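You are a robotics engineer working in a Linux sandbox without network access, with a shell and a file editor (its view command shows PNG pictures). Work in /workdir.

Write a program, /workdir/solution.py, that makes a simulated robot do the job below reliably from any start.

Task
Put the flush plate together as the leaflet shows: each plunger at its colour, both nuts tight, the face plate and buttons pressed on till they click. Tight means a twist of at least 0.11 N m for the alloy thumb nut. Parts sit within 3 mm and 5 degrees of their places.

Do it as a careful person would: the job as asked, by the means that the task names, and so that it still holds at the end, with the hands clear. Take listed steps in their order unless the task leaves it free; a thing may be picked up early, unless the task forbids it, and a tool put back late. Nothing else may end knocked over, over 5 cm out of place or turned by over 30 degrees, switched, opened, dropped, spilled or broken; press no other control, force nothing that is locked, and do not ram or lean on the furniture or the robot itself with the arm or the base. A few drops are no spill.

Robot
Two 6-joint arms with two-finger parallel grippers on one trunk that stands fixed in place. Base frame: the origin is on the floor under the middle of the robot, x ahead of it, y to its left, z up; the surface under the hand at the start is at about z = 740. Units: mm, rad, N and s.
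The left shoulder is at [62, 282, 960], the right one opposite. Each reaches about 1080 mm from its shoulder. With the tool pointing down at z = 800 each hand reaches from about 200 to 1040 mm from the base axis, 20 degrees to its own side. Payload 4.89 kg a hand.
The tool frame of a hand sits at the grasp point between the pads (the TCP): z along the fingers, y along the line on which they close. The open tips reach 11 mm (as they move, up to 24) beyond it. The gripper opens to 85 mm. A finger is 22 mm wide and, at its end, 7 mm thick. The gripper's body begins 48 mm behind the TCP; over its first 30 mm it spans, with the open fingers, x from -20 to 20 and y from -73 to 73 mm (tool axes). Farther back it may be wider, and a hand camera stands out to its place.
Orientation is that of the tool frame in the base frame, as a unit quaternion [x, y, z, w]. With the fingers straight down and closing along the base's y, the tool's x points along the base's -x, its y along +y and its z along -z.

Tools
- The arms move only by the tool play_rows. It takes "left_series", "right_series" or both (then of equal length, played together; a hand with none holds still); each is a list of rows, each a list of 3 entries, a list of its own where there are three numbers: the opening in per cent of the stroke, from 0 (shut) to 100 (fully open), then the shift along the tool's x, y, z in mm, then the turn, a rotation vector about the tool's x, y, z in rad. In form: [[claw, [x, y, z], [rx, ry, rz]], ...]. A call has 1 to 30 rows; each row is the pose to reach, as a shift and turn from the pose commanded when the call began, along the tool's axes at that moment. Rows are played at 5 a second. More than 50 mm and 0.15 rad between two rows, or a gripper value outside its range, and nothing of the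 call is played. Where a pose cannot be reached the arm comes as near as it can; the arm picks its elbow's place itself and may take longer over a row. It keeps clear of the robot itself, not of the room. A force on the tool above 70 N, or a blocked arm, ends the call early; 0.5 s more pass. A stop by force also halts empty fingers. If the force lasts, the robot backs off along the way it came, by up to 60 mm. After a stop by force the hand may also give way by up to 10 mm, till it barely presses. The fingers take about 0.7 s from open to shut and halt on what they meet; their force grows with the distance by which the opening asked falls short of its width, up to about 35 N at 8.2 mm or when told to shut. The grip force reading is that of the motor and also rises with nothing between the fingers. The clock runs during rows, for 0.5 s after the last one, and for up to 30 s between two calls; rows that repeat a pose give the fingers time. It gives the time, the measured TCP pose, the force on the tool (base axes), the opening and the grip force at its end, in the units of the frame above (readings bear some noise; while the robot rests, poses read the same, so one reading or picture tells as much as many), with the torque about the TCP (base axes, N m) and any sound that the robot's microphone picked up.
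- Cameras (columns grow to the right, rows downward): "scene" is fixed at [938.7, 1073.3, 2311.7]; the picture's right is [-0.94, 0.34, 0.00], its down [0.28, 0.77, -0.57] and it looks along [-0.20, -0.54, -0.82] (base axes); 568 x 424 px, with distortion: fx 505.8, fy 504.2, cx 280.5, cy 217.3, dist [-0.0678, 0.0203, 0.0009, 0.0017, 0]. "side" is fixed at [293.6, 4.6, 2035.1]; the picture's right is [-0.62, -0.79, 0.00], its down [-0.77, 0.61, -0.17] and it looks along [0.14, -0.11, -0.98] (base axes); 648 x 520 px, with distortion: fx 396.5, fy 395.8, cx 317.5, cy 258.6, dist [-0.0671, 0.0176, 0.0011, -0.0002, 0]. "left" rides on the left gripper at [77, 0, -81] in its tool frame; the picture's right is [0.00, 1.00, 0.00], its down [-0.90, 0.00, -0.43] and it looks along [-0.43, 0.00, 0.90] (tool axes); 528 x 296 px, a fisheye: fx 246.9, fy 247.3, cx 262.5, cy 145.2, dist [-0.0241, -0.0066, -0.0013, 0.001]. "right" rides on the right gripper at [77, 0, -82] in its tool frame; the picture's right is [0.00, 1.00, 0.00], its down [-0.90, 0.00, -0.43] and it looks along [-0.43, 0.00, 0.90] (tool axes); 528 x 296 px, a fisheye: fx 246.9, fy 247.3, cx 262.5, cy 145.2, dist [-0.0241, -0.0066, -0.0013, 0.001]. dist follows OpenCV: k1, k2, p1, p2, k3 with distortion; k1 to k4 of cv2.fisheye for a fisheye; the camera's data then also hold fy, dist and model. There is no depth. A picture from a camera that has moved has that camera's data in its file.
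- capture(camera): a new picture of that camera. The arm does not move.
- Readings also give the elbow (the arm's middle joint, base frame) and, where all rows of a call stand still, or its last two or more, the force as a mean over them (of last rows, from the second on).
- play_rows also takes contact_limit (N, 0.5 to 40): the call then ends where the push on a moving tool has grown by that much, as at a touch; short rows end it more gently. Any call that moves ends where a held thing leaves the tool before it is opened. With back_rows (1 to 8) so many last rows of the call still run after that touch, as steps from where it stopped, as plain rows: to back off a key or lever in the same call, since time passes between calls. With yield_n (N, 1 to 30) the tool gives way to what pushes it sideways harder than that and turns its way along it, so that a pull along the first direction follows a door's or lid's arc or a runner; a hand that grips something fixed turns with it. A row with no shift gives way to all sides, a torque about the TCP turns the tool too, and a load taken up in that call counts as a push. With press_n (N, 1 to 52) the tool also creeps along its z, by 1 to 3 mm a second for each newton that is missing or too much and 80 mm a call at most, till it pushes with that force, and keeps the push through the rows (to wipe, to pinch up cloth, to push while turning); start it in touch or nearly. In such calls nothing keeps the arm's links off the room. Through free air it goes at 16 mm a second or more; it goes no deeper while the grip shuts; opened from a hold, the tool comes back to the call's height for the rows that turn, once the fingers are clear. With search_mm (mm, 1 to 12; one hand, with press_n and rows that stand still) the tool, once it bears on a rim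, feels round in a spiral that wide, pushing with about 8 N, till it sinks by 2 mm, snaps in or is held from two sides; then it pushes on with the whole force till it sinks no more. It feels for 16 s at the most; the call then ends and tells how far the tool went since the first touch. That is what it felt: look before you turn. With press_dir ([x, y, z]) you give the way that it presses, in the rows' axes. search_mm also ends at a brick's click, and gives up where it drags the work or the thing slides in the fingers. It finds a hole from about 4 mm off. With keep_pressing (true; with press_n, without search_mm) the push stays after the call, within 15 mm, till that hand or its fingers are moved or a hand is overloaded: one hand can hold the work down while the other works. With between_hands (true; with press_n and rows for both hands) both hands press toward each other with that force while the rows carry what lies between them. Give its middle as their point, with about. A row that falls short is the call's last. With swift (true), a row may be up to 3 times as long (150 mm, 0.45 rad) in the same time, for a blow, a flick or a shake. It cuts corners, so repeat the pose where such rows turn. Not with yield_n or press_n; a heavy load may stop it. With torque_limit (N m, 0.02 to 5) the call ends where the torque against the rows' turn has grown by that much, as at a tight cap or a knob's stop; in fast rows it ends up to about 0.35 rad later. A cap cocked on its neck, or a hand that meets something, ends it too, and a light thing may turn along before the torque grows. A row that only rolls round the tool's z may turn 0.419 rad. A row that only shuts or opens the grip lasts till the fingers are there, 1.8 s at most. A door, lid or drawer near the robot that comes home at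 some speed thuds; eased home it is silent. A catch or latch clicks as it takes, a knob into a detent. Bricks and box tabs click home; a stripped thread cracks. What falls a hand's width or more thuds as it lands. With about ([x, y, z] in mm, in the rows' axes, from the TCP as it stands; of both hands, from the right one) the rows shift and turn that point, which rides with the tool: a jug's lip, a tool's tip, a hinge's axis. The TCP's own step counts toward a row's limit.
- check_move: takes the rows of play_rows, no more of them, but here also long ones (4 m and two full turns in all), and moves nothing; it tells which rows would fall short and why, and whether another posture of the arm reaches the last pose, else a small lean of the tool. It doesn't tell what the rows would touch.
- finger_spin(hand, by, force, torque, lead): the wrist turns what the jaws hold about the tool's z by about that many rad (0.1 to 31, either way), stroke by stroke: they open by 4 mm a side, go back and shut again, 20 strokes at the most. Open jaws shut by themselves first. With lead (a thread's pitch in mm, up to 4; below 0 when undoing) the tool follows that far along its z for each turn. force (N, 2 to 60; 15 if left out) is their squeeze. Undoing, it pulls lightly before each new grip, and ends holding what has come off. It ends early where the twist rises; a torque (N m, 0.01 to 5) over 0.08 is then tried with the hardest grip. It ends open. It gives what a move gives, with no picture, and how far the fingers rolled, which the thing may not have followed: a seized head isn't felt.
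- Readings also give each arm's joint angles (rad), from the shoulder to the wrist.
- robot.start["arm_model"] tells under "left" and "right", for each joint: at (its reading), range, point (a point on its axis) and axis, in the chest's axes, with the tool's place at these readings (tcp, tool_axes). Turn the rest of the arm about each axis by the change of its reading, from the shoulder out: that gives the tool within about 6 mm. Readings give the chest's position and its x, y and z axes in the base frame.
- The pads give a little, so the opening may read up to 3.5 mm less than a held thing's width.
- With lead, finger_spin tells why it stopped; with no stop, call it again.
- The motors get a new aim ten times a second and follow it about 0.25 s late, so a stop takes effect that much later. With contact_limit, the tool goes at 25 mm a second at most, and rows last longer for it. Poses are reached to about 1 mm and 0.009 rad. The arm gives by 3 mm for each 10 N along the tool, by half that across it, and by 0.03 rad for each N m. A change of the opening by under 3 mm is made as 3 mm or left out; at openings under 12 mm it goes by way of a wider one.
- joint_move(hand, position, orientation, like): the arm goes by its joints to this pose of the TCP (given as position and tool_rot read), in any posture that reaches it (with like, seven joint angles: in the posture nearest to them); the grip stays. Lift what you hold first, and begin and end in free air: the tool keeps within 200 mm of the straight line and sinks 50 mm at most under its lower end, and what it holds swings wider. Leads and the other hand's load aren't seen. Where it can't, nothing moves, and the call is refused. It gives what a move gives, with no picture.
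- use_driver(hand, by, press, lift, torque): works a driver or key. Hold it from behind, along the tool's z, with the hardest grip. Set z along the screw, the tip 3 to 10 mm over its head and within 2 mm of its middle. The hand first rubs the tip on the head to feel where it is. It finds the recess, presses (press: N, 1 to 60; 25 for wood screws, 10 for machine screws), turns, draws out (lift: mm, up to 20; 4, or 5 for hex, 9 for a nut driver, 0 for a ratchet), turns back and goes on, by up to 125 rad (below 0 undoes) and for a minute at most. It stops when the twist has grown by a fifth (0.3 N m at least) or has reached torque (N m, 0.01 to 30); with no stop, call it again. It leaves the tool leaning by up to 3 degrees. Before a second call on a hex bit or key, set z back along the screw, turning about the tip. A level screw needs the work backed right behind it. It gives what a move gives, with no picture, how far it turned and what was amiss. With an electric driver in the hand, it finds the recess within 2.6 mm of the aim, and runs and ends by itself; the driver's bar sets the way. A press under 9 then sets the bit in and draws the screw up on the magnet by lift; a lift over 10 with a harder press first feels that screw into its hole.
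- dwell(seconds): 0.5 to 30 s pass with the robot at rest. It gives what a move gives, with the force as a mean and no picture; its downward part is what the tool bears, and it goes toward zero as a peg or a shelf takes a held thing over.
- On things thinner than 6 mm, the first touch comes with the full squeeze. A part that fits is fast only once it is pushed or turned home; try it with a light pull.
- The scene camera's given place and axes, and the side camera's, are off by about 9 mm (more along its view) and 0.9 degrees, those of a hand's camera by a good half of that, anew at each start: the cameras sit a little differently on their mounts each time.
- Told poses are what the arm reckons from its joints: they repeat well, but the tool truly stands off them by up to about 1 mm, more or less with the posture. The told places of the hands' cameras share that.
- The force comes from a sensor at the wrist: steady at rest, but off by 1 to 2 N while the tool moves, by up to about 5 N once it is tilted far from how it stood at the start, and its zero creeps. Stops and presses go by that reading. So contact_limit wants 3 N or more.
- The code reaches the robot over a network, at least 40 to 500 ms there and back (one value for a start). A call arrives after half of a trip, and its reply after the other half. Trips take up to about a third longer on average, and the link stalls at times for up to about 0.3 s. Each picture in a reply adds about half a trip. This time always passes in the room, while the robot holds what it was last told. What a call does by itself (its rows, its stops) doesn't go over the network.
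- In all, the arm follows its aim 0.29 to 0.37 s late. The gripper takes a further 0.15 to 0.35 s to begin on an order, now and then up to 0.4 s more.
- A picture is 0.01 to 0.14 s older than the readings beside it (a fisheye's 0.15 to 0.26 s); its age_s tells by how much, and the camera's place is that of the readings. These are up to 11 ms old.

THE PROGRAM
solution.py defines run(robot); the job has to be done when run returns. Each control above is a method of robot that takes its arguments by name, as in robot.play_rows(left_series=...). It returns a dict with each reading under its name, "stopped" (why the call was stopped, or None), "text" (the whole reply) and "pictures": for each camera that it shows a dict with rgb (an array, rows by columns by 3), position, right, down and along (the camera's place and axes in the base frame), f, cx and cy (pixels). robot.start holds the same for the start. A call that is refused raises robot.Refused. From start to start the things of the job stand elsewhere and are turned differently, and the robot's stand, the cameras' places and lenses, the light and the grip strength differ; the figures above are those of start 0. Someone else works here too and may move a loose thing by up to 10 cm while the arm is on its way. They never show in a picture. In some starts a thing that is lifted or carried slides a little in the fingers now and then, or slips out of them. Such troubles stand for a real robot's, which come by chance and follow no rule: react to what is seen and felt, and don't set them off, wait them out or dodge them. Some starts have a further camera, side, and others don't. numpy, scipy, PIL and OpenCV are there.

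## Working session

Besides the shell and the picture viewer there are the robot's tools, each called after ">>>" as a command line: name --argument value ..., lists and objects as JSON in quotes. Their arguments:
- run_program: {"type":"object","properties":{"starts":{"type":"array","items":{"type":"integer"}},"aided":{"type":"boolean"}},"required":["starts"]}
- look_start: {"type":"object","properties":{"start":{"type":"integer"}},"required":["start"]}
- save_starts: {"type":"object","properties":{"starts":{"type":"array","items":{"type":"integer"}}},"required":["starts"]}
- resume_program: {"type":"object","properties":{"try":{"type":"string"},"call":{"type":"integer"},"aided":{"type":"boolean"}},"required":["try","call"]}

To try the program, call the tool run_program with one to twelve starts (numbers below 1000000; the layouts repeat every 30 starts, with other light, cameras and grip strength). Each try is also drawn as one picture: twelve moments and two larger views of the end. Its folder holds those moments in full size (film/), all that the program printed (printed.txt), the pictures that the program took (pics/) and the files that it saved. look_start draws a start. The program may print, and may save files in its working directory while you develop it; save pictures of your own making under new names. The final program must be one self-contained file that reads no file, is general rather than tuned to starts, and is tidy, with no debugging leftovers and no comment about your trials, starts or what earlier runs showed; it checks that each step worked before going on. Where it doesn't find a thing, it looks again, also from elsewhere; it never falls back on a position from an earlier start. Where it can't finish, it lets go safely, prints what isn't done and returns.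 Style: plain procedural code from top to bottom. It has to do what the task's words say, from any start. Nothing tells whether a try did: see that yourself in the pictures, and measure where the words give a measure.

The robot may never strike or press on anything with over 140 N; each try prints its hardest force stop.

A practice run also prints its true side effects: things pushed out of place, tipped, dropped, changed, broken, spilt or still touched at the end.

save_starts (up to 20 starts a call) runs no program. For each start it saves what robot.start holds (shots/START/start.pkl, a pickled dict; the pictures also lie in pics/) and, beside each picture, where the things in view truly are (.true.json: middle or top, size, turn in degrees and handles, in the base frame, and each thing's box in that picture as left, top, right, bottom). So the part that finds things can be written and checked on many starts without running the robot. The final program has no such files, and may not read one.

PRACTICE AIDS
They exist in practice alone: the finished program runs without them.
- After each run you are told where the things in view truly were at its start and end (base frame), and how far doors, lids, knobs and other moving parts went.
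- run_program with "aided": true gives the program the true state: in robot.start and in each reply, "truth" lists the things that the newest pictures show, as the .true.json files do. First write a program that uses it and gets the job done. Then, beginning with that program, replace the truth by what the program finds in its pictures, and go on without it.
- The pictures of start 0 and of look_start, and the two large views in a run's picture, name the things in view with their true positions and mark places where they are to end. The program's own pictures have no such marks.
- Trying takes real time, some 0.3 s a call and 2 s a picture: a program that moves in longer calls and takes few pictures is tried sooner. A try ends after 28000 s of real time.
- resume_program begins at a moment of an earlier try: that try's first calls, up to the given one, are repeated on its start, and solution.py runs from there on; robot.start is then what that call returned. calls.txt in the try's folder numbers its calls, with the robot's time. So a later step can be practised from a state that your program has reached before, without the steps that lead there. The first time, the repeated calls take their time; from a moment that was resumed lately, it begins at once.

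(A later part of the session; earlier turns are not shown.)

```bash
cd /workdir && cat src/d_plan.py
```

```text
# ---------------------------------------------------------------- planning grasps
# For each part: its width between the pads, the openings to take it and to let it go, where the finger tips go
# along its axis, where the pads may touch it, and the tilts at which it may be set down, with a price for each.
# From a small tilt it falls upright; a large one is a stop on the way.

def shaft(low, high):
    return np.outer(np.linspace(low, high, int(high - low)), UP)


STEM = {"width": 14.0, "take": 40, "leave": 26, "tips": 4.0, "touch": shaft(3, 23), "rests": {0: 0, 1.17: 1.5}}
FOOT = {"width": 12.0, "take": 38, "touch": shaft(-23, -4), "rests": {}}
KNOB = {"tips": 2.5, "touch": shaft(-9, 9), "rests": {0: 0, 0.2: 0.5, 0.42: 1.5}}
GRIPS = {
    "spring": {"width": 26.4, "take": 45, "leave": 38, "tips": -3.0, "touch": shaft(-12, 12),
               "rests": {0: 0, 0.17: 0.5, 0.35: 1.5}},
    "blue plunger": STEM,
    "green plunger": STEM,
    "nut": {"width": 19.6, "take": 35, "leave": 30, "tips": -3.0, "touch": shaft(-5.5, 5.5),
            "rests": {0: 0, 0.25: 0.3, 0.5: 0.9, np.pi / 2: 1.5}},
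    "large button": {"width": 58.0, "take": 74, "leave": 68, **KNOB},
    "small button": {"width": 41.6, "take": 58, "leave": 52, **KNOB},
    "bar": {"width": 32.0, "take": 50, "leave": 44, "tips": -2.2},
    "plate": {"width": 37.6, "take": 60, "leave": 46, "tips": -3.5},
}
BY_THE_ENDS = {"spring": {"width": 26.0, "take": 44, "leave": 38, "touch": ring(0, 0, 12, 0)[0][::2], "rests": {}},
               "nut": {"width": 11.0, "take": 28, "leave": 22, "touch": ring(0, 0, 7, 0)[0], "rests": {}}}
MOST_LEAN = 0.97


def hand_points(grasp):
    """Points where the fingers sweep as they take a part, and coarser ones on the rest of the hand; in the tool frame."""
    tip, outer = tip_depth(grasp["width"]), grasp["take"] / 2
    finger = np.concatenate([block((-11, 11), (grasp["width"] / 2, outer + 7.5), (tip - 15, tip), 5.5),
                             block((-7.5, 7.5), (outer + 7.5, outer + 13.5), (tip - 36, tip - 5), 8)])
    links = block((-20, 20), (0, outer + 28), (-66, tip - 39), 20)
    return (np.concatenate([finger, finger * [1, -1, 1]]),
            np.concatenate([links, links * [1, -1, 1], block((-55, 40), (-40, 40), (-170, -72), 26),
                            block((45, 100), (-17, 17), (-112, -74), 24)]))


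def obstacles(things):
    """Height maps for the fingers, for what is merely close to them and for the rest of the hand."""
    return [heights(things, margin) for margin in (1, 6, 12)]


def hand_room(maps, points, positions, rotation):
    """The least gap under the hand at tool positions, and the share of the fingers that comes close to things."""
    fingers, body = (positions[..., None, :] + part @ rotation.T for part in points)
    return (np.minimum(room(maps[0], fingers), room(maps[2], body) - 3),
            np.mean(fingers[..., 2] < height_at(maps[1], fingers) + 1, axis=-1))


def room(height_map, cloud):
    """The least gap between a cloud of points and what is under it."""
    return np.min(cloud[..., 2] - height_at(height_map, cloud), axis=-1)


def arm_fits(hand, pose, height_map, spare=1.0):
    wrists = posture(hand, pose)["wrists"][:, None] + block((-50, 50), (-50, 50), (-62, -62), 50)
    return reachable(hand, pose, spare) and room(height_map, wrists.reshape(-1, 3)) > 20


def straight_grasps(hand, thing, others):
    """Grasps along an upright part's axis, the cheapest first."""
    kind, pose = thing["kind"], thing["pose"]
    grasp, points = GRIPS[kind], hand_points(GRIPS[kind])
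    maps = obstacles(others)
    headings = {"bar": [0, np.pi], "plate": [-np.pi / 2, np.pi / 2]}.get(kind, np.arange(24) * np.pi / 12)
    shifts = {"bar": [0, -12, 12, -24, 24], "plate": [3.9]}.get(kind, [0])
    outward = unit(np.cross(pose[0] - state["shoulder"][hand], UP))
    found = []
    for heading, shift, lean, lift in product(headings, shifts, [0] if kind in ROUND else [0, 0.06, 0.12], [0, 1, 2]):
        rotation = turn(lean * outward) @ pose[1] @ yawed(heading) @ DOWN
        tips = placed(pose, [shift, 0, grasp["tips"] + lift + 15 * lean])
        tool = tips - tip_depth(grasp["width"]) * rotation[:, 2], rotation
        gap, crowding = hand_room(maps, points, *tool)
        if gap > 0.8 and arm_fits(hand, tool, maps[2]):
            price = 30 * lean + lift + abs(shift) / 25 + 20 * crowding + 0.3 * abs(posture(hand, tool)["roll"])
            found.append({"price": price, "tool": tool, "grasp": grasp, "ending": swing(pose[1][:, 2], UP) @ rotation})
    return sorted(found, key=lambda plan: plan["price"])


def pad_cover(grasp, middles, attitude):
    """How many millimetres of a part lie on the pads, for places of its middle in the tool frame."""
    def inside(offsets):
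        points = middles[:, None] + offsets
        return np.minimum(11 - np.abs(points[..., 0]), 18 - np.abs(points[..., 2] - tip_depth(grasp["width"]) + 18))

    covered = np.clip(inside(grasp["touch"] @ attitude.T) / 3.5, 0, 1).sum(axis=1)
    collar = np.outer(np.linspace(-14, 14, 15), np.cross(attitude[:, 2], [0, 1, 0]))
    return covered * (inside(collar).max(axis=1) < -3) if grasp is STEM or grasp is FOOT else covered


def leaning_grasps(hand, thing, others):
    """Grasps of a round part however it lies, each with the tool's attitude to set it down in, the cheapest first."""
    kind, (middle, attitude) = thing["kind"], thing["pose"]
    maps, axis = obstacles(others), attitude[:, 2]
    ways = [(GRIPS[kind], way * unit(np.cross(UP, axis))) for way in (1, -1)]
    if abs(axis[2]) > 0.998:
        ways = [(GRIPS[kind], yawed(k * np.pi / 6)[:, 1]) for k in range(12)]
    elif GRIPS[kind] is STEM:
        ways += [(FOOT, closing) for _, closing in ways]
    elif abs(axis[2]) < 0.2 and kind in BY_THE_ENDS:
        ways += [(BY_THE_ENDS[kind], way * unit(axis * [1, 1, 0])) for way in (1, -1)]
    found = []
    for grasp, closing in ways:
        points, tip = hand_points(grasp), tip_depth(grasp["width"])
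        places = block((-24, 24), (0, 0), (tip - 16, tip + 20), 1.5)[::2]
        now = np.arctan2(np.cross(UP, axis) @ closing, axis[2])
        changes = {0: 3.0, **{wrapped(way * rest - now): price for rest, price in grasp["rests"].items()
                              for way in (1, -1) if rest == 0 or rest < abs(now) - 0.15}}
        for lean in np.linspace(-MOST_LEAN, MOST_LEAN, 3 if axis[2] > 0.998 else 23):
            rotation = turn(lean * closing) @ np.c_[np.cross(UP, closing), closing, -UP]
            covered = pad_cover(grasp, places, rotation.T @ attitude)
            middles, covered = places[covered > 2.5], covered[covered > 2.5]
            gap, crowding = hand_room(maps, points, middle - middles @ rotation.T, rotation)
            prices = 8 / covered + 0.01 * np.abs(middles[:, 0]) + price_of_gap(gap + 0.4) + 8 * crowding
            for change, price in changes.items():
                if abs(lean + change) <= MOST_LEAN and len(middles):
                    righting = turn(change * closing)
                    up = (righting @ rotation)[2]
                    gap = standing_height(kind, righting @ attitude) + np.min(np.concatenate(points) @ up) - middles @ up
                    total = prices + price_of_gap(gap) + price + lean ** 2 + (lean + change) ** 2
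                    tool = middle - rotation @ middles[total.argmin()], rotation
                    if np.isfinite(total.min()) and arm_fits(hand, tool, maps[2]):
                        found.append({"price": total.min(), "tool": tool, "grasp": grasp,
                                      "ending": righting @ rotation})
    return sorted(found, key=lambda plan: plan["price"])


def price_of_gap(gap):
    return np.where(gap > 1.2, 0.3 * np.maximum(3.5 - gap, 0), np.inf)


def free_place(hand, rotation):
    """A tool pose, leaning like the given one, that sets the held part down on a level, free spot."""
    held = state["held"]
    kind, points, usual = held["kind"], hand_points(held["grasp"]), state["hand for"][held["kind"]]
    attitude = rotation @ held["pose"][1]
    others, window = heights(all_but()), np.ones((57, 57) if kind in ROUND else (21, 21), np.uint8)
    highest, lowest = cv2.dilate(others, window), cv2.erode(others, window)
    maps = [heights(all_but(), margin) for margin in (10, 10, 22)]
    spots = block((450, 780), (-480, 480), (0, 0), 15)[::2]
    for spot in sorted(spots, key=lambda spot: length((spot - measured(hand)[0])[:2])):
        level = float(height_at(highest, spot))
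        found = []
        if level <= min(height_at(lowest, spot), state["table"] + 10):
            for heading in np.arange(16) * np.pi / 8:
                there = spot + (level + standing_height(kind, attitude)) * UP, yawed(heading) @ attitude
                under, tool = np.concatenate(clouds(kind, there)), compose(there, inverse(held["pose"]))
                arm = posture(hand, tool)
                if (np.all(height_at(highest, under) == height_at(lowest, under))
                        and (kind in ROUND or 0.35 < abs(arm["roll"]) < 2.7)
                        and hand_room(maps, points, *tool)[0] > -3.5 and arm_fits(hand, tool, maps[2], 30)
                        and reachable(usual, upright_tool(usual, spot + (level + 100) * UP), 20)):
                    found.append((abs(abs(arm["roll"]) - 0.8) + arm["sideways"] - arm["wrists"][:, 2].min() / 50, tool))
        if found:
            return min(found, key=lambda entry: entry[0])[1]
    return held["taken at"]
```

```bash
cd /workdir && cat src/e_moves.py
```

```text
# ---------------------------------------------------------------- looking about

def take_over(hand):
    """Gets the other hand out of the way."""
    for other in SIDE:
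        if other != hand:
            park(other)


def views_from_above(hand):
    """Four pictures of the hand's half of the table, from other places at each survey."""
    take_over(hand)
    state["opening"][hand] = STROKE
    rotation = DOWN @ turn([0, 0.26, 0])
    shift = [(0, 0, 0), (-40, 30, -30), (30, -30, -20)][state["surveys"] % 3]
    views = []
    for x, y in ((480, 460), (750, 460), (750, 170), (480, 170)):
        camera = np.array([x, SIDE[hand] * y, state["table"] + 390]) + shift
        travel(hand, within_reach(hand, (camera - rotation @ [77, 0, -81], rotation)), 260)
        views.append(past_fingers(look(hand)))
    return views


def calibrate(hand):
    """Finds how the hand's camera truly sits, from pictures of the frame taken all round it."""
    take_over(hand)
    views = []
    for distance, roll, lean in ((190, -1.9, 0), (260, -1, -0.3), (190, 0, 0.35), (170, 0, -0.3), (190, 1, 0.35),
                                 (190, 1.9, 0)):
        travel(hand, aiming(hand, state["frame"][0] + 10 * UP, distance, roll, lean), 100)
        views.append(look(hand))
    views = [views[k] for k in (2, 3, 1, 4, 0, 5)]
    told, chance, found = state["mount"][hand], np.random.default_rng(0), []
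    while len(found) < 10 and all(entry[0] < 0.64 for entry in found):
        stray = chance.normal(0, 4, (2, 3)) * bool(found)
        state["mount"][hand], pose = (told[0] + stray[0], told[1]), (state["frame"][0] + stray[1], state["frame"][1])
        for count, reaches in ((2, (16, 12, 9, 6)), (4, (12, 9, 6, 4)), (6, (9, 6, 4, 3)), (6, (2, 1.5, 1.5))):
            used = [past_fingers(view, int(reaches[0] / 2 + 1)) for view in views[:count]]
            pose = fit(used, SHAPES["frame"], at_height(pose, state["table"]), [8, 8, 0.3, 0, 0, 0.04], reaches, True)
        found.append((support(used, SHAPES["frame"], pose), at_height(pose, state["table"]), state["mount"][hand]))
    sure, pose, mount = max(found, key=lambda entry: entry[0])
    if sure > 0.5:
        state["frame"] = pose
    state["mount"][hand] = mount if sure > 0.5 else told
    return sure > 0.5


def past_mounted(view):
    """The view without the fingers, the held part and the mounted parts that hide the frame or the plate."""
    things = [thing for thing in mounted() if thing["kind"] in BUTTONS or not is_mounted("plate")]
    hidden = [cloud for thing in things for cloud in clouds(thing["kind"], thing["pose"])]
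    if state["held"]:
        hidden += clouds(state["held"]["kind"], compose(view["tool"], state["held"]["pose"]))
    return without(past_fingers(view), hidden)


def fix_frame(views, reaches=(4, 3, 2, 1.5, 1.5)):
    """Corrects where the frame stands, by its own edges or by the plate on it; False if it isn't there."""
    kind, seat = ("plate", SEATS["plate"][0]) if is_mounted("plate") else ("frame", (np.zeros(3), np.eye(3)))
    views = [past_mounted(view) for view in views]
    pose = fit(views, SHAPES[kind], compose(state["frame"], seat), [3, 3, 0, 0, 0, 0.03], reaches)
    seen = support(views, SHAPES[kind], pose) > 0.45
    if seen:
        state["frame"] = compose(pose, inverse(seat))
    return seen


def find_frame(views):
    """Finds the frame anew, or the plate on it, if the views don't show it where it was."""
    if state["frame"] is None or not fix_frame(views):
        kind, z = ("plate", SEATS["plate"][0][0][2]) if is_mounted("plate") else ("frame", 0)
        pose, sure = find_rectangle(views, kind, [z])
        if pose and (state["frame"] is None or sure > 0.4):
            state["frame"] = at_height(pose, state["table"])
    return state["frame"] is not None


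def survey():
    state.update(surveys=state["surveys"] + 1, stale=False)
    views = [view for hand in SIDE for view in views_from_above(hand)]
    find_frame(views)
    take_stock(views)


def close_views(hand, middle, height, rolls):
    """Pictures of a place with the hand right over it, rolled in turn, so that the camera goes round it."""
    take_over(hand)
    state["opening"][hand] = STROKE
    others = heights(all_but())
    for radius, above in ((75, 25), (110, -55)):
        around = middle + block((-radius, radius), (-radius, radius), (0, 0), 5)
        height = max(height, height_at(others, around).max() - state["table"] + above)
    views = []
    for roll in rolls[::1 if posture(hand, measured(hand))["roll"] < 0 else -1]:
        pose = within_reach(hand, upright_tool(hand, [*middle[:2], state["table"] + height], roll))
        travel(hand, pose, height if views else 100)
        views.append(look(hand))
    return views


def hand_at(thing):
    """The hand that usually takes this kind of part, or the other one if only that gets there."""
    usual = state["hand for"].get(thing["kind"])
    near = hands_for(thing["pose"][0])
    return usual if usual in near or not near else near[0]


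def tell_way_up(views, nut, top):
    """Tells a nut's top from its bottom by the hole, which is wider below, unless its way up is known."""
    shape, (position, rotation) = SHAPES["nut"], nut["pose"]
    up, down = sorted([nut["pose"], (position, rotation @ DOWN)], key=tilt)
    if nut.get("known") and abs(rotation[:, 2] @ top) > 0.5:
        nut["pose"] = up if up[1][:, 2] @ top > 0 else down
    elif tilt(up) < 1:
        nut["known"] = support(views, shape, up) < support(views, shape, down) + 0.06
        nut["pose"] = down if nut["known"] else up


def fit_flat_part(views, kind, pose):
    """Fits the bar or the plate, from tilted poses as well if it doesn't lie where it was thought to."""
    starts = [(raised(pose, lift), [4, 4, 4, 0.05, 0.05, 0.03], (8, 5)) for lift in (-3, 0, 3)]
    starts += [(compose(pose, (lift * UP, turn([roll, pitch, 0]))), [9, 9, 9, 0.2, 0.1, 0.06], (16, 12, 8, 5))
               for lift, roll, pitch in product((0, -14, 14), (0, -0.3, 0.3), (0, -0.2, 0.2))]
    found = []
    for start, slack, reaches in starts:
        if len(found) < 3 or max(sure for sure, _ in found) < 0.62:
            pose = fit(views, SHAPES[kind], start, slack, (*reaches, 3, 2, 1.5, 1.5))
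            found.append((support(views, SHAPES[kind], pose), pose))
    return max(found, key=lambda entry: entry[0])


def inspect(thing, wanted):
    """Looks at a thing from near by, and corrects what it is and how it lies."""
    hand, (middle, attitude) = hand_at({**thing, "kind": wanted}), thing["pose"]
    if wanted in ROUND:
        views = [blanked(past_fingers(view)) for view in close_views(hand, middle, 82, [-1.9, 0, 1.9])]
        views = [with_edges(view, 2.0 if wanted in BUTTONS else 1.2) for view in views]
        for board in state["things"]:
            if board["kind"] == "board":
                board["pose"] = fit(views, SHAPES["board"], board["pose"], [1, 1, 0, 0, 0, 0.005])
        kinds = next((group for group in (SMALL, BUTTONS) if wanted in group), [wanted])
        thing.update(classified(views, ground(), middle[:2], kinds, True))
        if thing["kind"] == "nut":
            tell_way_up(views, thing, attitude[:, 2])
    else:
        height = max(130, middle[2] - state["table"] + 110)
        views = [past_fingers(view) for view in close_views(hand, middle, height, [-1.5, 0, 1.5])]
        sure, pose = fit_flat_part(views, wanted, thing["pose"])
        thing.update(pose=levelled(pose) if tilt(pose) < 0.02 else pose, likeness={wanted: sure - 0.1})


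def locate(kind):
    """A loose part of this kind, seen from near by; the table is surveyed anew as long as there is none."""
    def promise(thing):
        return 3 * thing["likeness"][kind] - 2 * max(thing["likeness"].values())

    for misses in range(1, 5):
        for thing in sorted((thing for thing in state["things"] if kind in thing["likeness"]), key=promise)[::-1][:6]:
            inspect(thing, kind)
            if max(thing["likeness"].values()) < 0.35:
                state["things"] = [other for other in state["things"] if other is not thing]
                misses -= 1
            elif thing["kind"] == kind:
                return thing
            if not misses:
                break
        survey()
    return None


# ---------------------------------------------------------------- picking up and setting down

def lower(hand, goal, beyond, limit=4.0, step=2.0):
    """Goes straight down to a little beyond the goal, or till it touches; tells how far above the goal it ended."""
    start = at_height(goal, measured(hand)[0][2] - step)
    play(hand, [start] + poses_between(hand, start, raised(goal, -beyond), step), contact_limit=limit)
    return measured(hand)[0][2] - goal[0][2]


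def rise(hand, height, step=12.0):
    move(hand, within_reach(hand, raised(measured(hand), height)), step=step)


def lose(kind):
    state["lost"].add(kind)
    state.update(held=None, stale=True)


def holding(hand):
    """Whether the part is still between the fingers."""
    if state["held"] and abs(width(hand) - state["held"]["grasp"]["width"]) > 4:
        lose(state["held"]["kind"])
    return bool(state["held"])


def pick(hand, thing, plan):
    """Takes a part as planned, after a last look that it is still there."""
    kind, tool, grasp = thing["kind"], plan["tool"], plan["grasp"]
    top = np.concatenate(clouds(kind, thing["pose"]))[:, 2].max()
    state["opening"][hand] = grasp["take"]
    above = max(top + 10 - placed(tool, hand_points(grasp)[0])[:, 2].min(), 10)
    if not travel(hand, within_reach(hand, raised(tool, above))):
        return False
    view = past_fingers(look(hand))
    seen = fit([view], SHAPES[kind], thing["pose"], [0.7, 0.7, 0.3, 0, 0, 0.005])
    if support([view], SHAPES[kind], seen) < 0.28 or length(seen[0] - thing["pose"][0]) > 2.5:
        return False
    if lower(hand, tool, 0, step=3.0) < 3:
        held = compose(inverse(measured(hand)), thing["pose"])
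        grip(hand, 0)
        if abs(width(hand) - grasp["width"]) < 2.5:
            state["held"] = {"kind": kind, "hand": hand, "grasp": grasp, "pose": squared(kind, held),
                             "taken at": measured(hand), "known": thing.get("known")}
            state["things"] = [other for other in state["things"] if other is not thing]
            if grasp is STEM and tilt(thing["pose"]) < 0.3:
                state["things"].append({"kind": "holder", "pose": raised(levelled(thing["pose"]), -12), "likeness": {}})
            rise(hand, 30)
            return holding(hand)
        grip(hand, grasp["take"])
    rise(hand, above)
    return False


def squared(kind, held):
    """A part's pose in the tool frame once the pads have centred and aligned it; a round one's y is the tool's."""
    position, rotation = held
    if kind in ROUND and abs(rotation[1, 2]) < 0.5:
        axis = unit(rotation[:, 2] * [1, 0, 1])
        rotation = np.c_[np.cross([0, 1, 0], axis), [0, 1, 0], axis]
    across = rotation[:, np.abs(rotation[1]).argmax()]
    rotation = swing(across, [0, np.sign(across[1]), 0]) @ rotation
    return position * [1, 0, 1] - 3.9 * (kind == "plate") * rotation[:, 0], rotation


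def let_go(hand, opening):
    grip(hand, opening)
    state["held"] = None
    rise(hand, 35)


def carry(hand, goal):
    """Carries the held part to a pose; a long one is first drawn back, clear of the leaflet, and then turned."""
    here = measured(hand)[0]
    long = state["held"]["kind"] not in ROUND and here[0] > goal[0][0] + 20
    arrived = travel(hand, goal, CARRY, [goal[0][0], here[1]] if long else None)
    return holding(hand) and arrived


def set_down(hand, rotation):
    """Sets the held part down on a free spot, with the tool leaning so."""
    held = state["held"]
    tool = free_place(hand, rotation)
    carry(hand, within_reach(hand, raised(tool, 18)))
    if holding(hand):
        lower(hand, tool, 6, limit=3.0)
        pose = compose(measured(hand), held["pose"])
        state["things"].append({"kind": held["kind"], "pose": pose, "likeness": {held["kind"]: 1.0},
                                "known": held["known"]})
        let_go(hand, held["grasp"]["take"])
```

```bash
cd /workdir && cat src/f_job.py
```

```text
# ---------------------------------------------------------------- putting the parts on the frame
# Seats are poses in the frame's axes. For each kind: how far above its seat it is held ready, how far above
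# its seat it comes to rest before it is pressed or screwed home, and how much that height may be off.

def seat_at(x, z):
    return np.array([x, 0.0, z]), np.eye(3)


SEATS = {"spring": [seat_at(-45, 17), seat_at(45, 17)],
         "blue plunger": [seat_at(-45, 33)], "green plunger": [seat_at(45, 33)],
         "bar": [seat_at(0, 39)], "nut": [seat_at(-92, 48.5), seat_at(92, 48.5)], "plate": [seat_at(0, 53)],
         "large button": [seat_at(-45, 58)], "small button": [seat_at(45, 58)]}
APPROACH = {"spring": (28, 0, 3.5), "blue plunger": (24, 0, 3.5), "green plunger": (24, 0, 3.5), "bar": (28, 0, 3.5),
            "nut": (18, 4.5, 2.0), "plate": (17, 3.0, 2.9), "large button": (19, 1, 3.0), "small button": (19, 1, 3.0)}
PRESSED = ["plate", *BUTTONS]
NUDGES = [(0, 0), (0, 0)] + [(radius * np.cos(k * 2.4), radius * np.sin(k * 2.4))
                             for k, radius in enumerate(np.linspace(0.9, 2.4, 10))]


def seating_tool(hand, kind, seat, held):
    """The tool pose that brings a held part to its seat with the least roll, if the hand gets there."""
    ways = [compose(state["frame"], (seat[0], yawed(way))) for way in ([0] if kind == "plate" else [0, np.pi])]
    tools = [compose(way, inverse(held)) for way in ways]
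    tools = [tool for tool in tools if reachable(hand, raised(tool, APPROACH[kind][0]), 1)]
    return min(tools, key=lambda tool: abs(posture(hand, tool)["roll"]), default=None)


def sits_well(view):
    """Checks in a picture how the part sits in the fingers: False if it has slid too far to go on."""
    held = state["held"]
    kind, views = held["kind"], [past_fingers(view)]
    expected = compose(view["tool"], held["pose"])
    if kind in ROUND:
        seen = fit(views, SHAPES[kind], expected, [1.5, 0.2, 0.7, 0, 0.03, 0], (4, 3, 2, 1.5))
        return support(views, SHAPES[kind], seen) > 0.2 and length(seen[0] - expected[0]) < 2.6
    seen = fit(views, SHAPES[kind], expected, [2, 2, 1, 0.02, 0.02, 0.01], (8, 5, 3, 2, 1.5, 1.5))
    if support(views, SHAPES[kind], seen) < 0.4:
        return False
    held["pose"] = compose(inverse(view["tool"]), seen)
    return True


def insert(hand, seat):
    """Lowers the held part onto its seat, feeling for the right depth; True if it rests there."""
    kind = state["held"]["kind"]
    ready, rest, leeway = APPROACH[kind]
    for attempt, nudge in enumerate(NUDGES):
        tool = seating_tool(hand, kind, seat, state["held"]["pose"])
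        if tool is None or not attempt and not carry(hand, raised(tool, ready)):
            return False
        if attempt:
            move(hand, raised(tool, ready), step=8, rest=1)
        view = look(hand)
        if not holding(hand) or not sits_well(view):
            return False
        if kind != "plate" and not fix_frame([view]):
            state["stale"] = True
            return False
        tool = seating_tool(hand, kind, (seat[0] + [*nudge, 0], seat[1]), state["held"]["pose"]) or tool
        gap = lower(hand, raised(tool, rest), leeway + 1.5)
        if abs(gap) < leeway:
            return holding(hand)
        if gap < 0 and kind == "nut":
            state["held"].update(pose=compose(state["held"]["pose"], (np.zeros(3), DOWN)), known=True)
            break
    rise(hand, ready)
    return False


def touch_top(hand, kind, seat, force=4.0, start=12.0):
    """Presses shut finger tips on a part at its seat; tells how much higher its top is than it is in the end."""
    top = max(piece[:, 2].max() for piece in pieces(kind))
    roll = np.clip(posture(hand, measured(hand))["roll"], -2.5, 2.5)
    tool = upright_tool(hand, placed(state["frame"], seat[0] + (top + tip_depth(0)) * UP), roll)
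    travel(hand, within_reach(hand, raised(tool, start)))
    grip(hand, 0)
    gap = lower(hand, tool, 4 + force / 1.5, limit=force)
    rise(hand, 22)
    return gap


def press_home(hand, kind, seat):
    """Presses the plate or a button till it has clicked."""
    for force in (30, 40) if kind == "plate" else (18, 30):
        gap = touch_top(hand, kind, seat, force)
        if state["clicked"]:
            return abs(gap) < 3
    return False


def tighten(hand, seat):
    """Spins a nut down till the twist has risen, and feels that it is all the way down."""
    for _ in range(6):
        reply = note(state["robot"].finger_spin(hand=hand, by=31, force=20, torque=0.16, lead=0.8))
        state["opening"][hand], state["held"] = width(hand), None
        if "stopped:" in reply["text"]:
            break
        position, rotation = measured(hand)
        move(hand, (np.array([*placed(state["frame"], seat[0])[:2], position[2]]), rotation))
    rise(hand, 25)
    return "torque asked for" in reply["text"] and abs(touch_top(hand, "nut", seat)) < 2.2


def take_nut_off(hand, seat, gap):
    """Takes a nut that isn't tight off its stud, if there is one. One that slid right down is upside down."""
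    grasp = GRIPS["nut"]
    middle = placed(state["frame"], seat[0] + np.clip(gap, 0, 12) * UP)
    tool = middle + (grasp["tips"] + tip_depth(grasp["width"])) * UP, measured(hand)[1]
    grip(hand, grasp["take"])
    if lower(hand, tool, 0) < 3:
        grip(hand, 0)
    for _ in range(3 if abs(width(hand) - grasp["width"]) < 3 else 0):
        if "stopped:" in note(state["robot"].finger_spin(hand=hand, by=-31, force=20, lead=-0.8))["text"]:
            break
    if abs(width(hand) - grasp["width"]) < 3:
        held = compose(inverse(tool), (middle, DOWN if gap < 1.5 else np.eye(3)))
        state.update(stale=False, held={"kind": "nut", "hand": hand, "grasp": grasp, "pose": squared("nut", held),
                                        "taken at": tool, "known": gap < 1.5})
    else:
        grip(hand, grasp["take"])
    rise(hand, 30)
    if holding(hand):
        set_down(hand, measured(hand)[1])


def came_to_its_seat(hand, kind, seat):
    """Feels whether a part that was lost lies on its seat, and if so presses it home where that is needed."""
    take_over(hand)
    _, rest, leeway = APPROACH[kind]
    gap = touch_top(hand, kind, seat, start=45)
    if kind == "nut":
        take_nut_off(hand, seat, gap)
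        return False
    return -2.5 < gap < rest + leeway and (kind not in PRESSED or press_home(hand, kind, seat))


def look_at_frame(hand):
    """Measures the frame with this hand's camera."""
    return fix_frame(close_views(hand, state["frame"][0], 110, [-1.5, 1.5]), (8, 5, 3, 2, 1.5, 1.5))


def lies_on_frame(thing):
    return thing["pose"][0][2] > state["table"] + 24 and length(thing["pose"][0] - state["frame"][0]) < 230


def best_plan(taker, thing, seat, failed):
    """A grasp that hasn't failed yet, if possible one that leads straight to the seat.

    Where the neighbours leave no room, first the doubtful and then all round ones are left to be felt for."""
    kind, pose = thing["kind"], thing["pose"]
    for least in (0, 0.5, 2):
        others = [other for other in all_but(thing) if other["kind"] not in ROUND or "likeness" not in other
                  or max(other["likeness"].values(), default=1) >= least]
        plans = straight_grasps(taker, thing, others) if kind not in ROUND or tilt(pose) < 0.01 else []
        for plan in plans:
            held = squared(kind, compose(inverse(plan["tool"]), pose))
            plan["direct"] = (taker == state["hand for"][kind] and not (kind == "plate" and lies_on_frame(thing))
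                              and seating_tool(taker, kind, seat, held) is not None)
        plans.sort(key=lambda plan: not plan["direct"])
        for plan in plans + (leaning_grasps(taker, thing, others) if kind in ROUND else []):
            misses = [compose(inverse(tool), plan["tool"]) for tool in failed]
            if all(length(shift) > 6 or length(turn_vector(rotation)) > 0.3 for shift, rotation in misses):
                return plan
    return None


def mount(kind, seat):
    """Puts one part on the frame, righting it on the table first if need be."""
    hand, failed = state["hand for"][kind], []
    for attempt in range(20):
        if kind in state["lost"] and (state["stale"] or not attempt) and came_to_its_seat(hand, kind, seat):
            return True
        if state["stale"]:
            survey()
        if not frame_in_reach(state["frame"], 3):
            draw_frame_closer()
        thing = locate(kind)
        if thing is None:
            return False
        if kind == "plate" and not lies_on_frame(thing) and not look_at_frame(hand):
            state["stale"] = True
            continue
        taker = hand_at(thing)
        plan = best_plan(taker, thing, seat, failed)
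        state["clicked"] = False
        if plan is None:
            state["stale"], failed = True, []
        elif not pick(taker, thing, plan):
            failed.append(plan["tool"])
        elif not plan.get("direct"):
            set_down(taker, plan["ending"])
        elif not insert(hand, seat):
            if holding(hand):
                set_down(hand, measured(hand)[1])
        elif fasten(hand, kind, seat):
            return True
        else:
            lose(kind)
    return False


def fasten(hand, kind, seat):
    if kind == "nut":
        return tighten(hand, seat)
    let_go(hand, GRIPS[kind]["leave"])
    return kind not in PRESSED or press_home(hand, kind, seat)


def frame_in_reach(frame, spare):
    """Whether each part's hand gets over its seats, with the frame standing so."""
    return all(posture(hand, upright_tool(hand, placed(frame, seat[0] + 48 * UP)))["stretch"] < 816 - spare
               for kind, hand in state["hand for"].items() if not is_mounted(kind) for seat in SEATS[kind])


def draw_frame_closer():
    """Slides the frame by a sleeve, along a free way, as little as it takes to bring its seats in reach."""
    frame = state["frame"]
    others, base = heights(state["things"], 4), placed(frame, block((-116, 116), (-77, 77), (0, 0), 6)[::2])
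    shifts = sorted(block((-150, 0), (-150, 150), (0, 0), 6)[::2], key=length)
    shift = next((shift for shift in shifts if frame_in_reach((frame[0] + shift, frame[1]), 12) and all(
        height_at(others, base + share * shift).max() <= state["table"] for share in (0.25, 0.5, 0.75, 1))), None)
    if shift is None or state["mounted"]:
        return
    grasps = [(hand, compose(frame, (np.array([x, 0, 9 + tip_depth(19)]), yawed(way) @ DOWN)))
              for hand in SIDE for x in (-45, 45) for way in (0, np.pi)]
    grasps = [(hand, tool) for hand, tool in grasps if reachable(hand, raised(tool, 30))]
    if grasps:
        hand, tool = max(grasps, key=lambda entry: entry[1][0] @ unit(shift) - abs(posture(*entry)["roll"]))
        take_over(hand)
        state["opening"][hand] = 38
        if travel(hand, raised(tool, 25)) and lower(hand, tool, 0, step=3.0) < 3:
            grip(hand, 0)
            move(hand, (measured(hand)[0] + shift, measured(hand)[1]), step=6)
            state["frame"] = frame[0] + (measured(hand)[0] - tool[0]) * [1, 1, 0], frame[1]
        let_go(hand, 38)
        state["stale"] = not look_at_frame(hand)


def get_bearings():
    """Surveys the table, calibrates both cameras on the frame and shares the parts out between the hands."""
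    for state["surveys"] in range(3):
        state["frame"] = None
        views = [view for hand in SIDE for view in views_from_above(hand)]
        if find_frame(views) and all(calibrate(hand) for hand in list(SIDE)[::-1]):
            take_stock(views)
            plates = [thing["pose"][0] for thing in state["things"] if thing["kind"] == "plate"]
            inner, outer = ("right", "left") if plates and plates[0][1] > state["frame"][0][1] else ("left", "right")
            state["hand for"] = {kind: outer if kind in PRESSED else inner for kind in SEATS}
            return True
    return False


def run(robot):
    begin(robot)
    steps = [(kind, seat) for kind, seats in SEATS.items() for seat in seats]
    try:
        if get_bearings():
            while steps and mount(*steps[0]):
                state["mounted"].append(steps.pop(0))
    except robot.Refused as refusal:
        print("The robot refused a move:", refusal)
    for hand in SIDE:
        park(hand)
    if steps:
        print("Not done:", ", ".join(kind for kind, _ in steps))
```

```bash
cd /workdir && cat src/b_vision.py
```

```text
def eye(view, mount=None):
    offset, twist = mount or state["mount"][view["hand"]]
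    return view["tool"][0] + view["told"] @ offset, view["told"] @ twist


def pixels(view, points, mount=None):
    position, axes = eye(view, mount)
    local = (points - position) @ axes
    radius = np.hypot(local[..., 0], local[..., 1]) + 1e-9
    angle = np.minimum(np.arctan2(radius, local[..., 2]), 1.6)
    bent = angle * np.polyval([*view["dist"][::-1], 1.0], angle * angle)
    return view["middle"] + view["focal"] * local[..., :2] * (bent / radius)[..., None]


def sampled(image, places):
    places = places.astype(np.float32)
    return cv2.remap(image, places[..., 0], places[..., 1], cv2.INTER_LINEAR)


def block(x, y, z, spacing):
    return np.array(np.meshgrid(*[np.linspace(a, b, 2 + int(abs(b - a) / spacing)) for a, b in (x, y, z)])
                    ).reshape(3, -1).T


def finger_pieces(opening):
    """Pads and links of both fingers as convex clouds of points in the tool frame."""
    inner, tip = opening / 2, tip_depth(opening)
    sections = [(11, (inner, tip), (inner + 7.5, tip), (inner, tip - 38), (inner + 8, tip - 38), 2.5),
                (7.5, (inner + 6, tip - 5), (inner + 13.5, tip - 6), (inner + 6, tip - 40), (inner + 14, tip - 40), 5),
                (20, (inner + 1, tip - 38), (inner + 28, tip - 43), (6, -78), (72, -70), 7)]
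    pieces = []
    for half, a, b, c, d, spacing in sections:
        x, s, t = block((-half, half), (0, 22), (0, 38), spacing).T / np.array([[1], [22], [38]])
        y, z = np.array([a, b, c, d]).T @ [(1 - s) * (1 - t), s * (1 - t), (1 - s) * t, s * t]
        pieces += [np.c_[x, y, z], np.c_[x, -y, z]]
    return pieces


def without(view, clouds, margin=2):
    """The view with the convex clouds of points blanked out."""
    hidden = np.zeros(view["clear"].shape, np.uint8)
    for cloud in clouds:
        cv2.fillConvexPoly(hidden, cv2.convexHull(np.round(pixels(view, cloud)).astype(np.int32)), 1)
    hidden = cv2.dilate(hidden, np.ones((2 * margin + 1,) * 2, np.uint8))
    return {**view, "clear": view["clear"] * (1 - hidden)}


def past_fingers(view, margin=2):
    return without(view, [placed(view["tool"], piece) for piece in finger_pieces(view["opening"])], margin)


def prepared(view):
    """Adds to a view which pixels lie within the lens's circle, and the colour of the wood in it."""
    image = view["image"]
    lines, columns = np.indices(image.shape[:2])
    lit = cv2.blur(image.max(axis=2), (3, 3)) > 9
    lit |= np.hypot(columns - view["middle"][0], lines - view["middle"][1]) < view["focal"][0]
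    clear = cv2.erode(lit.astype(np.uint8), np.ones((7, 7), np.uint8), borderValue=0)
    warmth = (image[..., 0] - image[..., 2]) / (image[..., 0] + image[..., 2] + 20)
    wood = np.median(image[warmth >= min(0.11, np.percentile(warmth, 90))], axis=0)
    return {**view, "clear": clear, "wood": np.maximum(wood, 20)}


# ---------------------------------------------------------------- shapes
# A shape is given about its middle. Cylinders: x, y, radius, bottom, top. Boxes: half length, half width,
# bottom, top. Circles (holes and dots): x, y, radius, z, and whether they face up or down.

POSTS = [(x, y, 5.9, 4.0, 54.5) for x in (-100, 100) for y in (-62, 62)]
STUDS = [(x, 0, radius, 4.0, top) for x in (-92, 92) for radius, top in ((8.0, 35.0), (2.5, 53.5))]
SLEEVES = [(x, 0, 9.7, 4.0, 22.0) for x in (-45, 45)]
DOTS = {"blue": (-45, -52, 8.0, 5.0, 1), "green": (45, -52, 8.0, 5.0, 1)}
PLUNGER = {"cylinders": [(0, 0, 6.0, -23.0, -1.6), (0, 0, 15.0, -1.6, 1.0), (0, 0, 6.9, 1.0, 22.5)]}
SHAPES = {
    "spring": {"cylinders": [(0, 0, 12.75, -12.0, 12.0)],
               "circles": [(0, 0, 11.0, 12.6, 1), (0, 0, 11.0, -12.6, -1)]},
    "blue plunger": PLUNGER,
    "green plunger": PLUNGER,
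    "nut": {"cylinders": [(0, 0, 9.8, -5.5, 5.5)], "circles": [(0, 0, 2.6, 5.5, 1), (0, 0, 3.8, -5.5, -1)]},
    "large button": {"cylinders": [(0, 0, 28.7, -9.5, 9.1)]},
    "small button": {"cylinders": [(0, 0, 20.7, -9.5, 9.1)]},
    "holder": {"cylinders": [(0, 0, 14.0, -10.0, 10.0)], "circles": [(0, 0, 6.7, 10.0, 1)]},
    "bar": {"boxes": [(104.0, 16.0, -3.7, 3.8)],
            "circles": [(x, 0, r, 3.8, 1) for x, r in ((-92, 2.9), (-45, 7.6), (45, 7.6), (92, 2.9))]},
    "plate": {"boxes": [(122.0, 82.5, 1.5, 6.0)], "circles": [(-45, 0, 29.5, 6.0, 1), (45, 0, 21.5, 6.0, 1)]},
    "board": {"boxes": [(132.0, 147.0, 8.9, 9.0)]},
    "frame": {"boxes": [(116.0, 76.9, 0.0, 16.0)], "cylinders": POSTS + SLEEVES,
              "circles": [*DOTS.values(), (-45, 0, 6.5, 22.0, 1), (45, 0, 6.5, 22.0, 1)]},
}


def ring(x, y, radius, z):
    count = int(np.clip(3.5 * radius, 16, 56))
    angle = (np.arange(count) + 0.5) * 2 * np.pi / count
    out = np.c_[np.cos(angle), np.sin(angle), np.zeros(count)]
    return radius * out + [x, y, z], out[:, [1, 0, 2]] * [-1, 1, 0], out


def stroke(a, b, spacing):
    count = max(1, int(length(b - a) / spacing))
    return a + np.outer((np.arange(count) + 0.5) / count, b - a), np.tile(unit(b - a), (count, 1))


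def outline(shape, viewpoint):
    """Points and directions of the edges that are seen from a viewpoint, all in the shape's frame."""
    edges = []
    for x, y, radius, bottom, top in shape.get("cylinders", []):
        for z, facing in ((top, 1), (bottom, -1)):
            points, along, out = ring(x, y, radius, z)
            seen = (np.sum((viewpoint - points) * out, axis=1) > 0) | (facing * (viewpoint[2] - z) > 0)
            edges.append((points[seen], along[seen]))
        away = viewpoint[:2] - [x, y]
        if length(away) > 1.5 * radius:
            for angle in np.arctan2(away[1], away[0]) + np.arccos(radius / length(away)) * np.array([-1, 1]):
                foot = np.array([x + radius * np.cos(angle), y + radius * np.sin(angle), bottom])
                edges.append(stroke(foot, foot + (top - bottom) * UP, 2.5))
    for x, y, radius, z, facing in shape.get("circles", []):
        if facing * unit(viewpoint - [x, y, z])[2] > 0.25:
            edges.append(ring(x, y, radius, z)[:2])
    for half_x, half_y, bottom, top in shape.get("boxes", []):
        corners = np.array([[1, -1, 0], [1, 1, 0], [-1, 1, 0], [-1, -1, 0]]) * [half_x, half_y, 0]
        for a, b in zip(corners, np.roll(corners, -1, axis=0)):
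            edges.append(stroke(a + top * UP, b + top * UP, 5.0))
            if unit(viewpoint - a) @ unit(a + b) > 0 and top - bottom > 1:
                edges.append(stroke(a + bottom * UP, b + bottom * UP, 5.0))
    points, along = (np.concatenate(part) for part in zip(*edges))
    sight = viewpoint - points
    seen = np.ones(len(points), bool)
    for x, y, radius, bottom, top in shape.get("cylinders", []):
        ends = np.sort((np.array([[bottom + 0.2], [top - 0.2]]) - points[:, 2]) / (sight[:, 2] + 1e-9), axis=0)
        offset = points[:, :2] - [x, y]
        nearest = -np.sum(offset * sight[:, :2], axis=1) / (np.sum(sight[:, :2] ** 2, axis=1) + 1e-9)
        nearest = np.clip(nearest, np.maximum(ends[0], 0), np.maximum(ends[1], 0))
        seen &= (ends[1] < 0) | (np.linalg.norm(offset + nearest[:, None] * sight[:, :2], axis=1) > radius - 0.3)
    return points[seen], along[seen]


def drums(cylinders):
    return [np.concatenate([ring(x, y, radius, z)[0] for z in ends]) for x, y, radius, *ends in cylinders]


def hoops(circles, bottom):
    """The walls of holes, in short pieces."""
    rims = [np.stack([ring(x, y, radius, z)[0] for z in (bottom, top)], axis=1) for x, y, radius, top, _ in circles]
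    return [np.roll(rim, -k, axis=0)[:5].reshape(-1, 3) for rim in rims for k in range(0, len(rim), 4)]


def walls(half_x, half_y, *ends):
    return [wall for side in (-1, 1) for wall in (
        block((-half_x, half_x), (side * (half_y - 3), side * half_y), ends, 20),
        block((side * (half_x - 3), side * half_x), (-half_y, half_y), ends, 20))]


def pieces(kind):
    """The room that a thing takes up, as convex clouds of points in its own frame."""
    if kind == "frame":
        return [block((-116, 116), (-77, 77), (0, 4), 20)] + walls(116, 77, 0, 16) + drums(POSTS + STUDS + SLEEVES)
    boxes = {"bar": (104, 16, -4, 4), "plate": (122, 82.5, -6, 6), "board": (135, 150, 0, 9)}
    if kind in boxes:
        half_x, half_y, *ends = boxes[kind]
        return [block((-half_x, half_x), (-half_y, half_y), ends, 10)]
    return drums(SHAPES[kind]["cylinders"])


def clouds(kind, pose):
    return [placed(pose, piece) for piece in pieces(kind)]


# ---------------------------------------------------------------- fitting shapes to pictures

def drawn(view, shape, pose):
    """A shape's edge points in its own frame and in the picture, with their normals there."""
    points, along = outline(shape, placed(inverse(pose), eye(view)[0]))
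    places = pixels(view, placed(pose, points))
    along = pixels(view, placed(pose, points + 0.1 * along)) - places
    along /= np.linalg.norm(along, axis=1, keepdims=True) + 1e-12
    return points, places, along[:, ::-1] * [1, -1]


def edges_near(view, shape, pose, reach):
    """Looks for an edge within reach (pixels) across each point of the outline."""
    points, places, normals = drawn(view, shape, pose)
    seen = sampled(view["clear"], places[None])[0] > 0
    points, places, normals = points[seen], places[seen], normals[seen]
    if not seen.any():
        return points, places, normals, np.zeros(0), np.zeros(0)
    steps = np.arange(-reach - 1.25, reach + 1.3, 0.25)
    lines = places[:, None] + steps[:, None] * normals[:, None]
    along = normals[:, None, ::-1] * [1, -1]
    profile = sum(sampled(view["image"], lines + k * along) for k in (-0.8, 0, 0.8)) / 3
    slope = np.linalg.norm(profile[:, 6:] - profile[:, :-6], axis=2)
    steps = steps[5:-5]
    before, here, after = slope[:, :-4], slope[:, 2:-2], slope[:, 4:]
    peaks = here * ((here >= slope[:, 1:-3]) & (here >= slope[:, 3:-1]))
    best = np.arange(len(points)), np.argmax(peaks * (1 - 0.5 * (steps / reach) ** 2), axis=1)
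    bend = np.minimum(before[best] - 2 * here[best] + after[best], -1e-3)
    offset = steps[best[1]] + np.clip(0.25 * (before[best] - after[best]) / bend, -0.25, 0.25)
    contrast = peaks[best] / (np.linalg.norm(profile, axis=2).mean(axis=1) + 100)
    return points, places + offset[:, None] * normals, normals, contrast ** 2 / (contrast ** 2 + 0.06 ** 2), offset


def support(views, shape, pose):
    """The share of the visible outline that lies on edges."""
    found = [edges_near(view, shape, pose, 2.0)[3:] for view in views]
    strength, offset = (np.concatenate(part) for part in zip(*found))
    return float(np.sum(strength * np.exp(-offset ** 2 / 1.5)) / (len(offset) + 5))


def fit(views, shape, pose, slack, reaches=(3.0, 2.0, 1.5, 1.5), calibrate=False):
    """Moves a shape onto the edges in the views, within a slack of shift and turn along its own axes.

    With calibrate, the place of the camera on its hand is adjusted together with it."""
    hand = views[0]["hand"]
    mount = state["mount"][hand]
    scale = np.array([*slack, *([8.0] * 3 + [0.02] * 3 if calibrate else [0.0] * 6)])
    free = np.flatnonzero(scale)
    change = np.zeros(12)

    def changed(values):
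        d = values * scale
        camera = (mount[0] + d[6:9], mount[1] @ turn(d[9:])) if calibrate else None
        return compose(pose, (d[:3], turn(d[3:6]))), camera

    def misses(values):
        there, camera = changed(values)
        return np.concatenate([np.sum((pixels(view, placed(there, points), camera) - places) * normals, axis=1)
                               for view, (points, places, normals, _, _) in zip(views, found)])

    for reach in reaches:
        found = [edges_near(view, shape, changed(change)[0], reach) for view in views]
        strength = np.concatenate([edges[3] for edges in found])
        miss = misses(change)
        slopes = np.array([misses(change + 1e-3 * np.eye(12)[k]) - miss for k in free]).T / 1e-3
        step = np.zeros(len(free))
        for _ in range(5):
            weights = strength / (1 + ((miss + slopes @ step) / (0.35 * reach)) ** 2)
            step = -np.linalg.solve(slopes.T * weights @ slopes + np.eye(len(free)),
                                    slopes.T @ (weights * miss) + change[free])
        change[free] += step
        state["mount"][hand] = changed(change)[1] or mount
    return changed(change)[0]


def with_edges(view, blur):
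    """Adds to a view, for eight directions, how surely an edge runs across that direction at each pixel."""
    image = cv2.GaussianBlur(view["image"], (0, 0), 0.6)
    level = np.linalg.norm(image, axis=2) + 100
    dx, dy = (cv2.Sobel(image, cv2.CV_32F, *order, scale=1 / 8) for order in ((1, 0), (0, 1)))
    slopes = [np.linalg.norm(np.cos(a) * dx + np.sin(a) * dy, axis=2) / level for a in np.arange(8) * np.pi / 8]
    maps = []
    for k in range(8):
        excess = np.maximum(slopes[k] - 1.3 * slopes[k - 4], 0) ** 2
        sure = np.where(view["clear"] > 0, excess / (excess + 0.03 ** 2), 0.15).astype(np.float32)
        maps.append(cv2.GaussianBlur(sure, (0, 0), blur))
    return {**view, "edges": np.array(maps)}


def directions(spacing, most_tilt):
    """Straight up and rings of tilted directions about it."""
    found = []
    for tilt in np.arange(0, most_tilt + 1e-6, spacing):
        count = max(1, int(round(2 * np.pi * np.sin(tilt) / spacing)))
        found += [yawed(2 * np.pi * k / count) @ [np.sin(tilt), 0, np.cos(tilt)] for k in range(count)]
    return found


def best_shift(views, shape, pose, shifts):
    """The shift of the pose that lays its outline best on edges, and how well."""
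    total = np.zeros(len(shifts))
    for view in views:
        sure = view["edges"]
        _, places, normals = drawn(view, shape, pose)
        every = 1 + len(places) // 70
        places, normals = places[::every], normals[::every]
        moved = pixels(view, pose[0] + shifts) - pixels(view, pose[0])
        column, line = (np.clip(places[:, k] + moved[:, k, None] + 0.5, 0, sure.shape[2 - k] - 1).astype(int)
                        for k in range(2))
        heading = np.round(np.arctan2(normals[:, 1], normals[:, 0]) * 8 / np.pi).astype(int) % 8
        total += sure[heading, line, column].mean(axis=1)
    return total.max() / len(views), (pose[0] + shifts[total.argmax()], pose[1])


def standing_height(kind, rotation):
    """How high a thing's middle is above what it rests on."""
    return -float(np.min(np.concatenate(pieces(kind)) @ rotation[2]))


def tilt(pose):
    return angle_between(pose[1][:, 2], UP)


def levelled(pose):
    return pose[0], swing(pose[1][:, 2], UP) @ pose[1]
```

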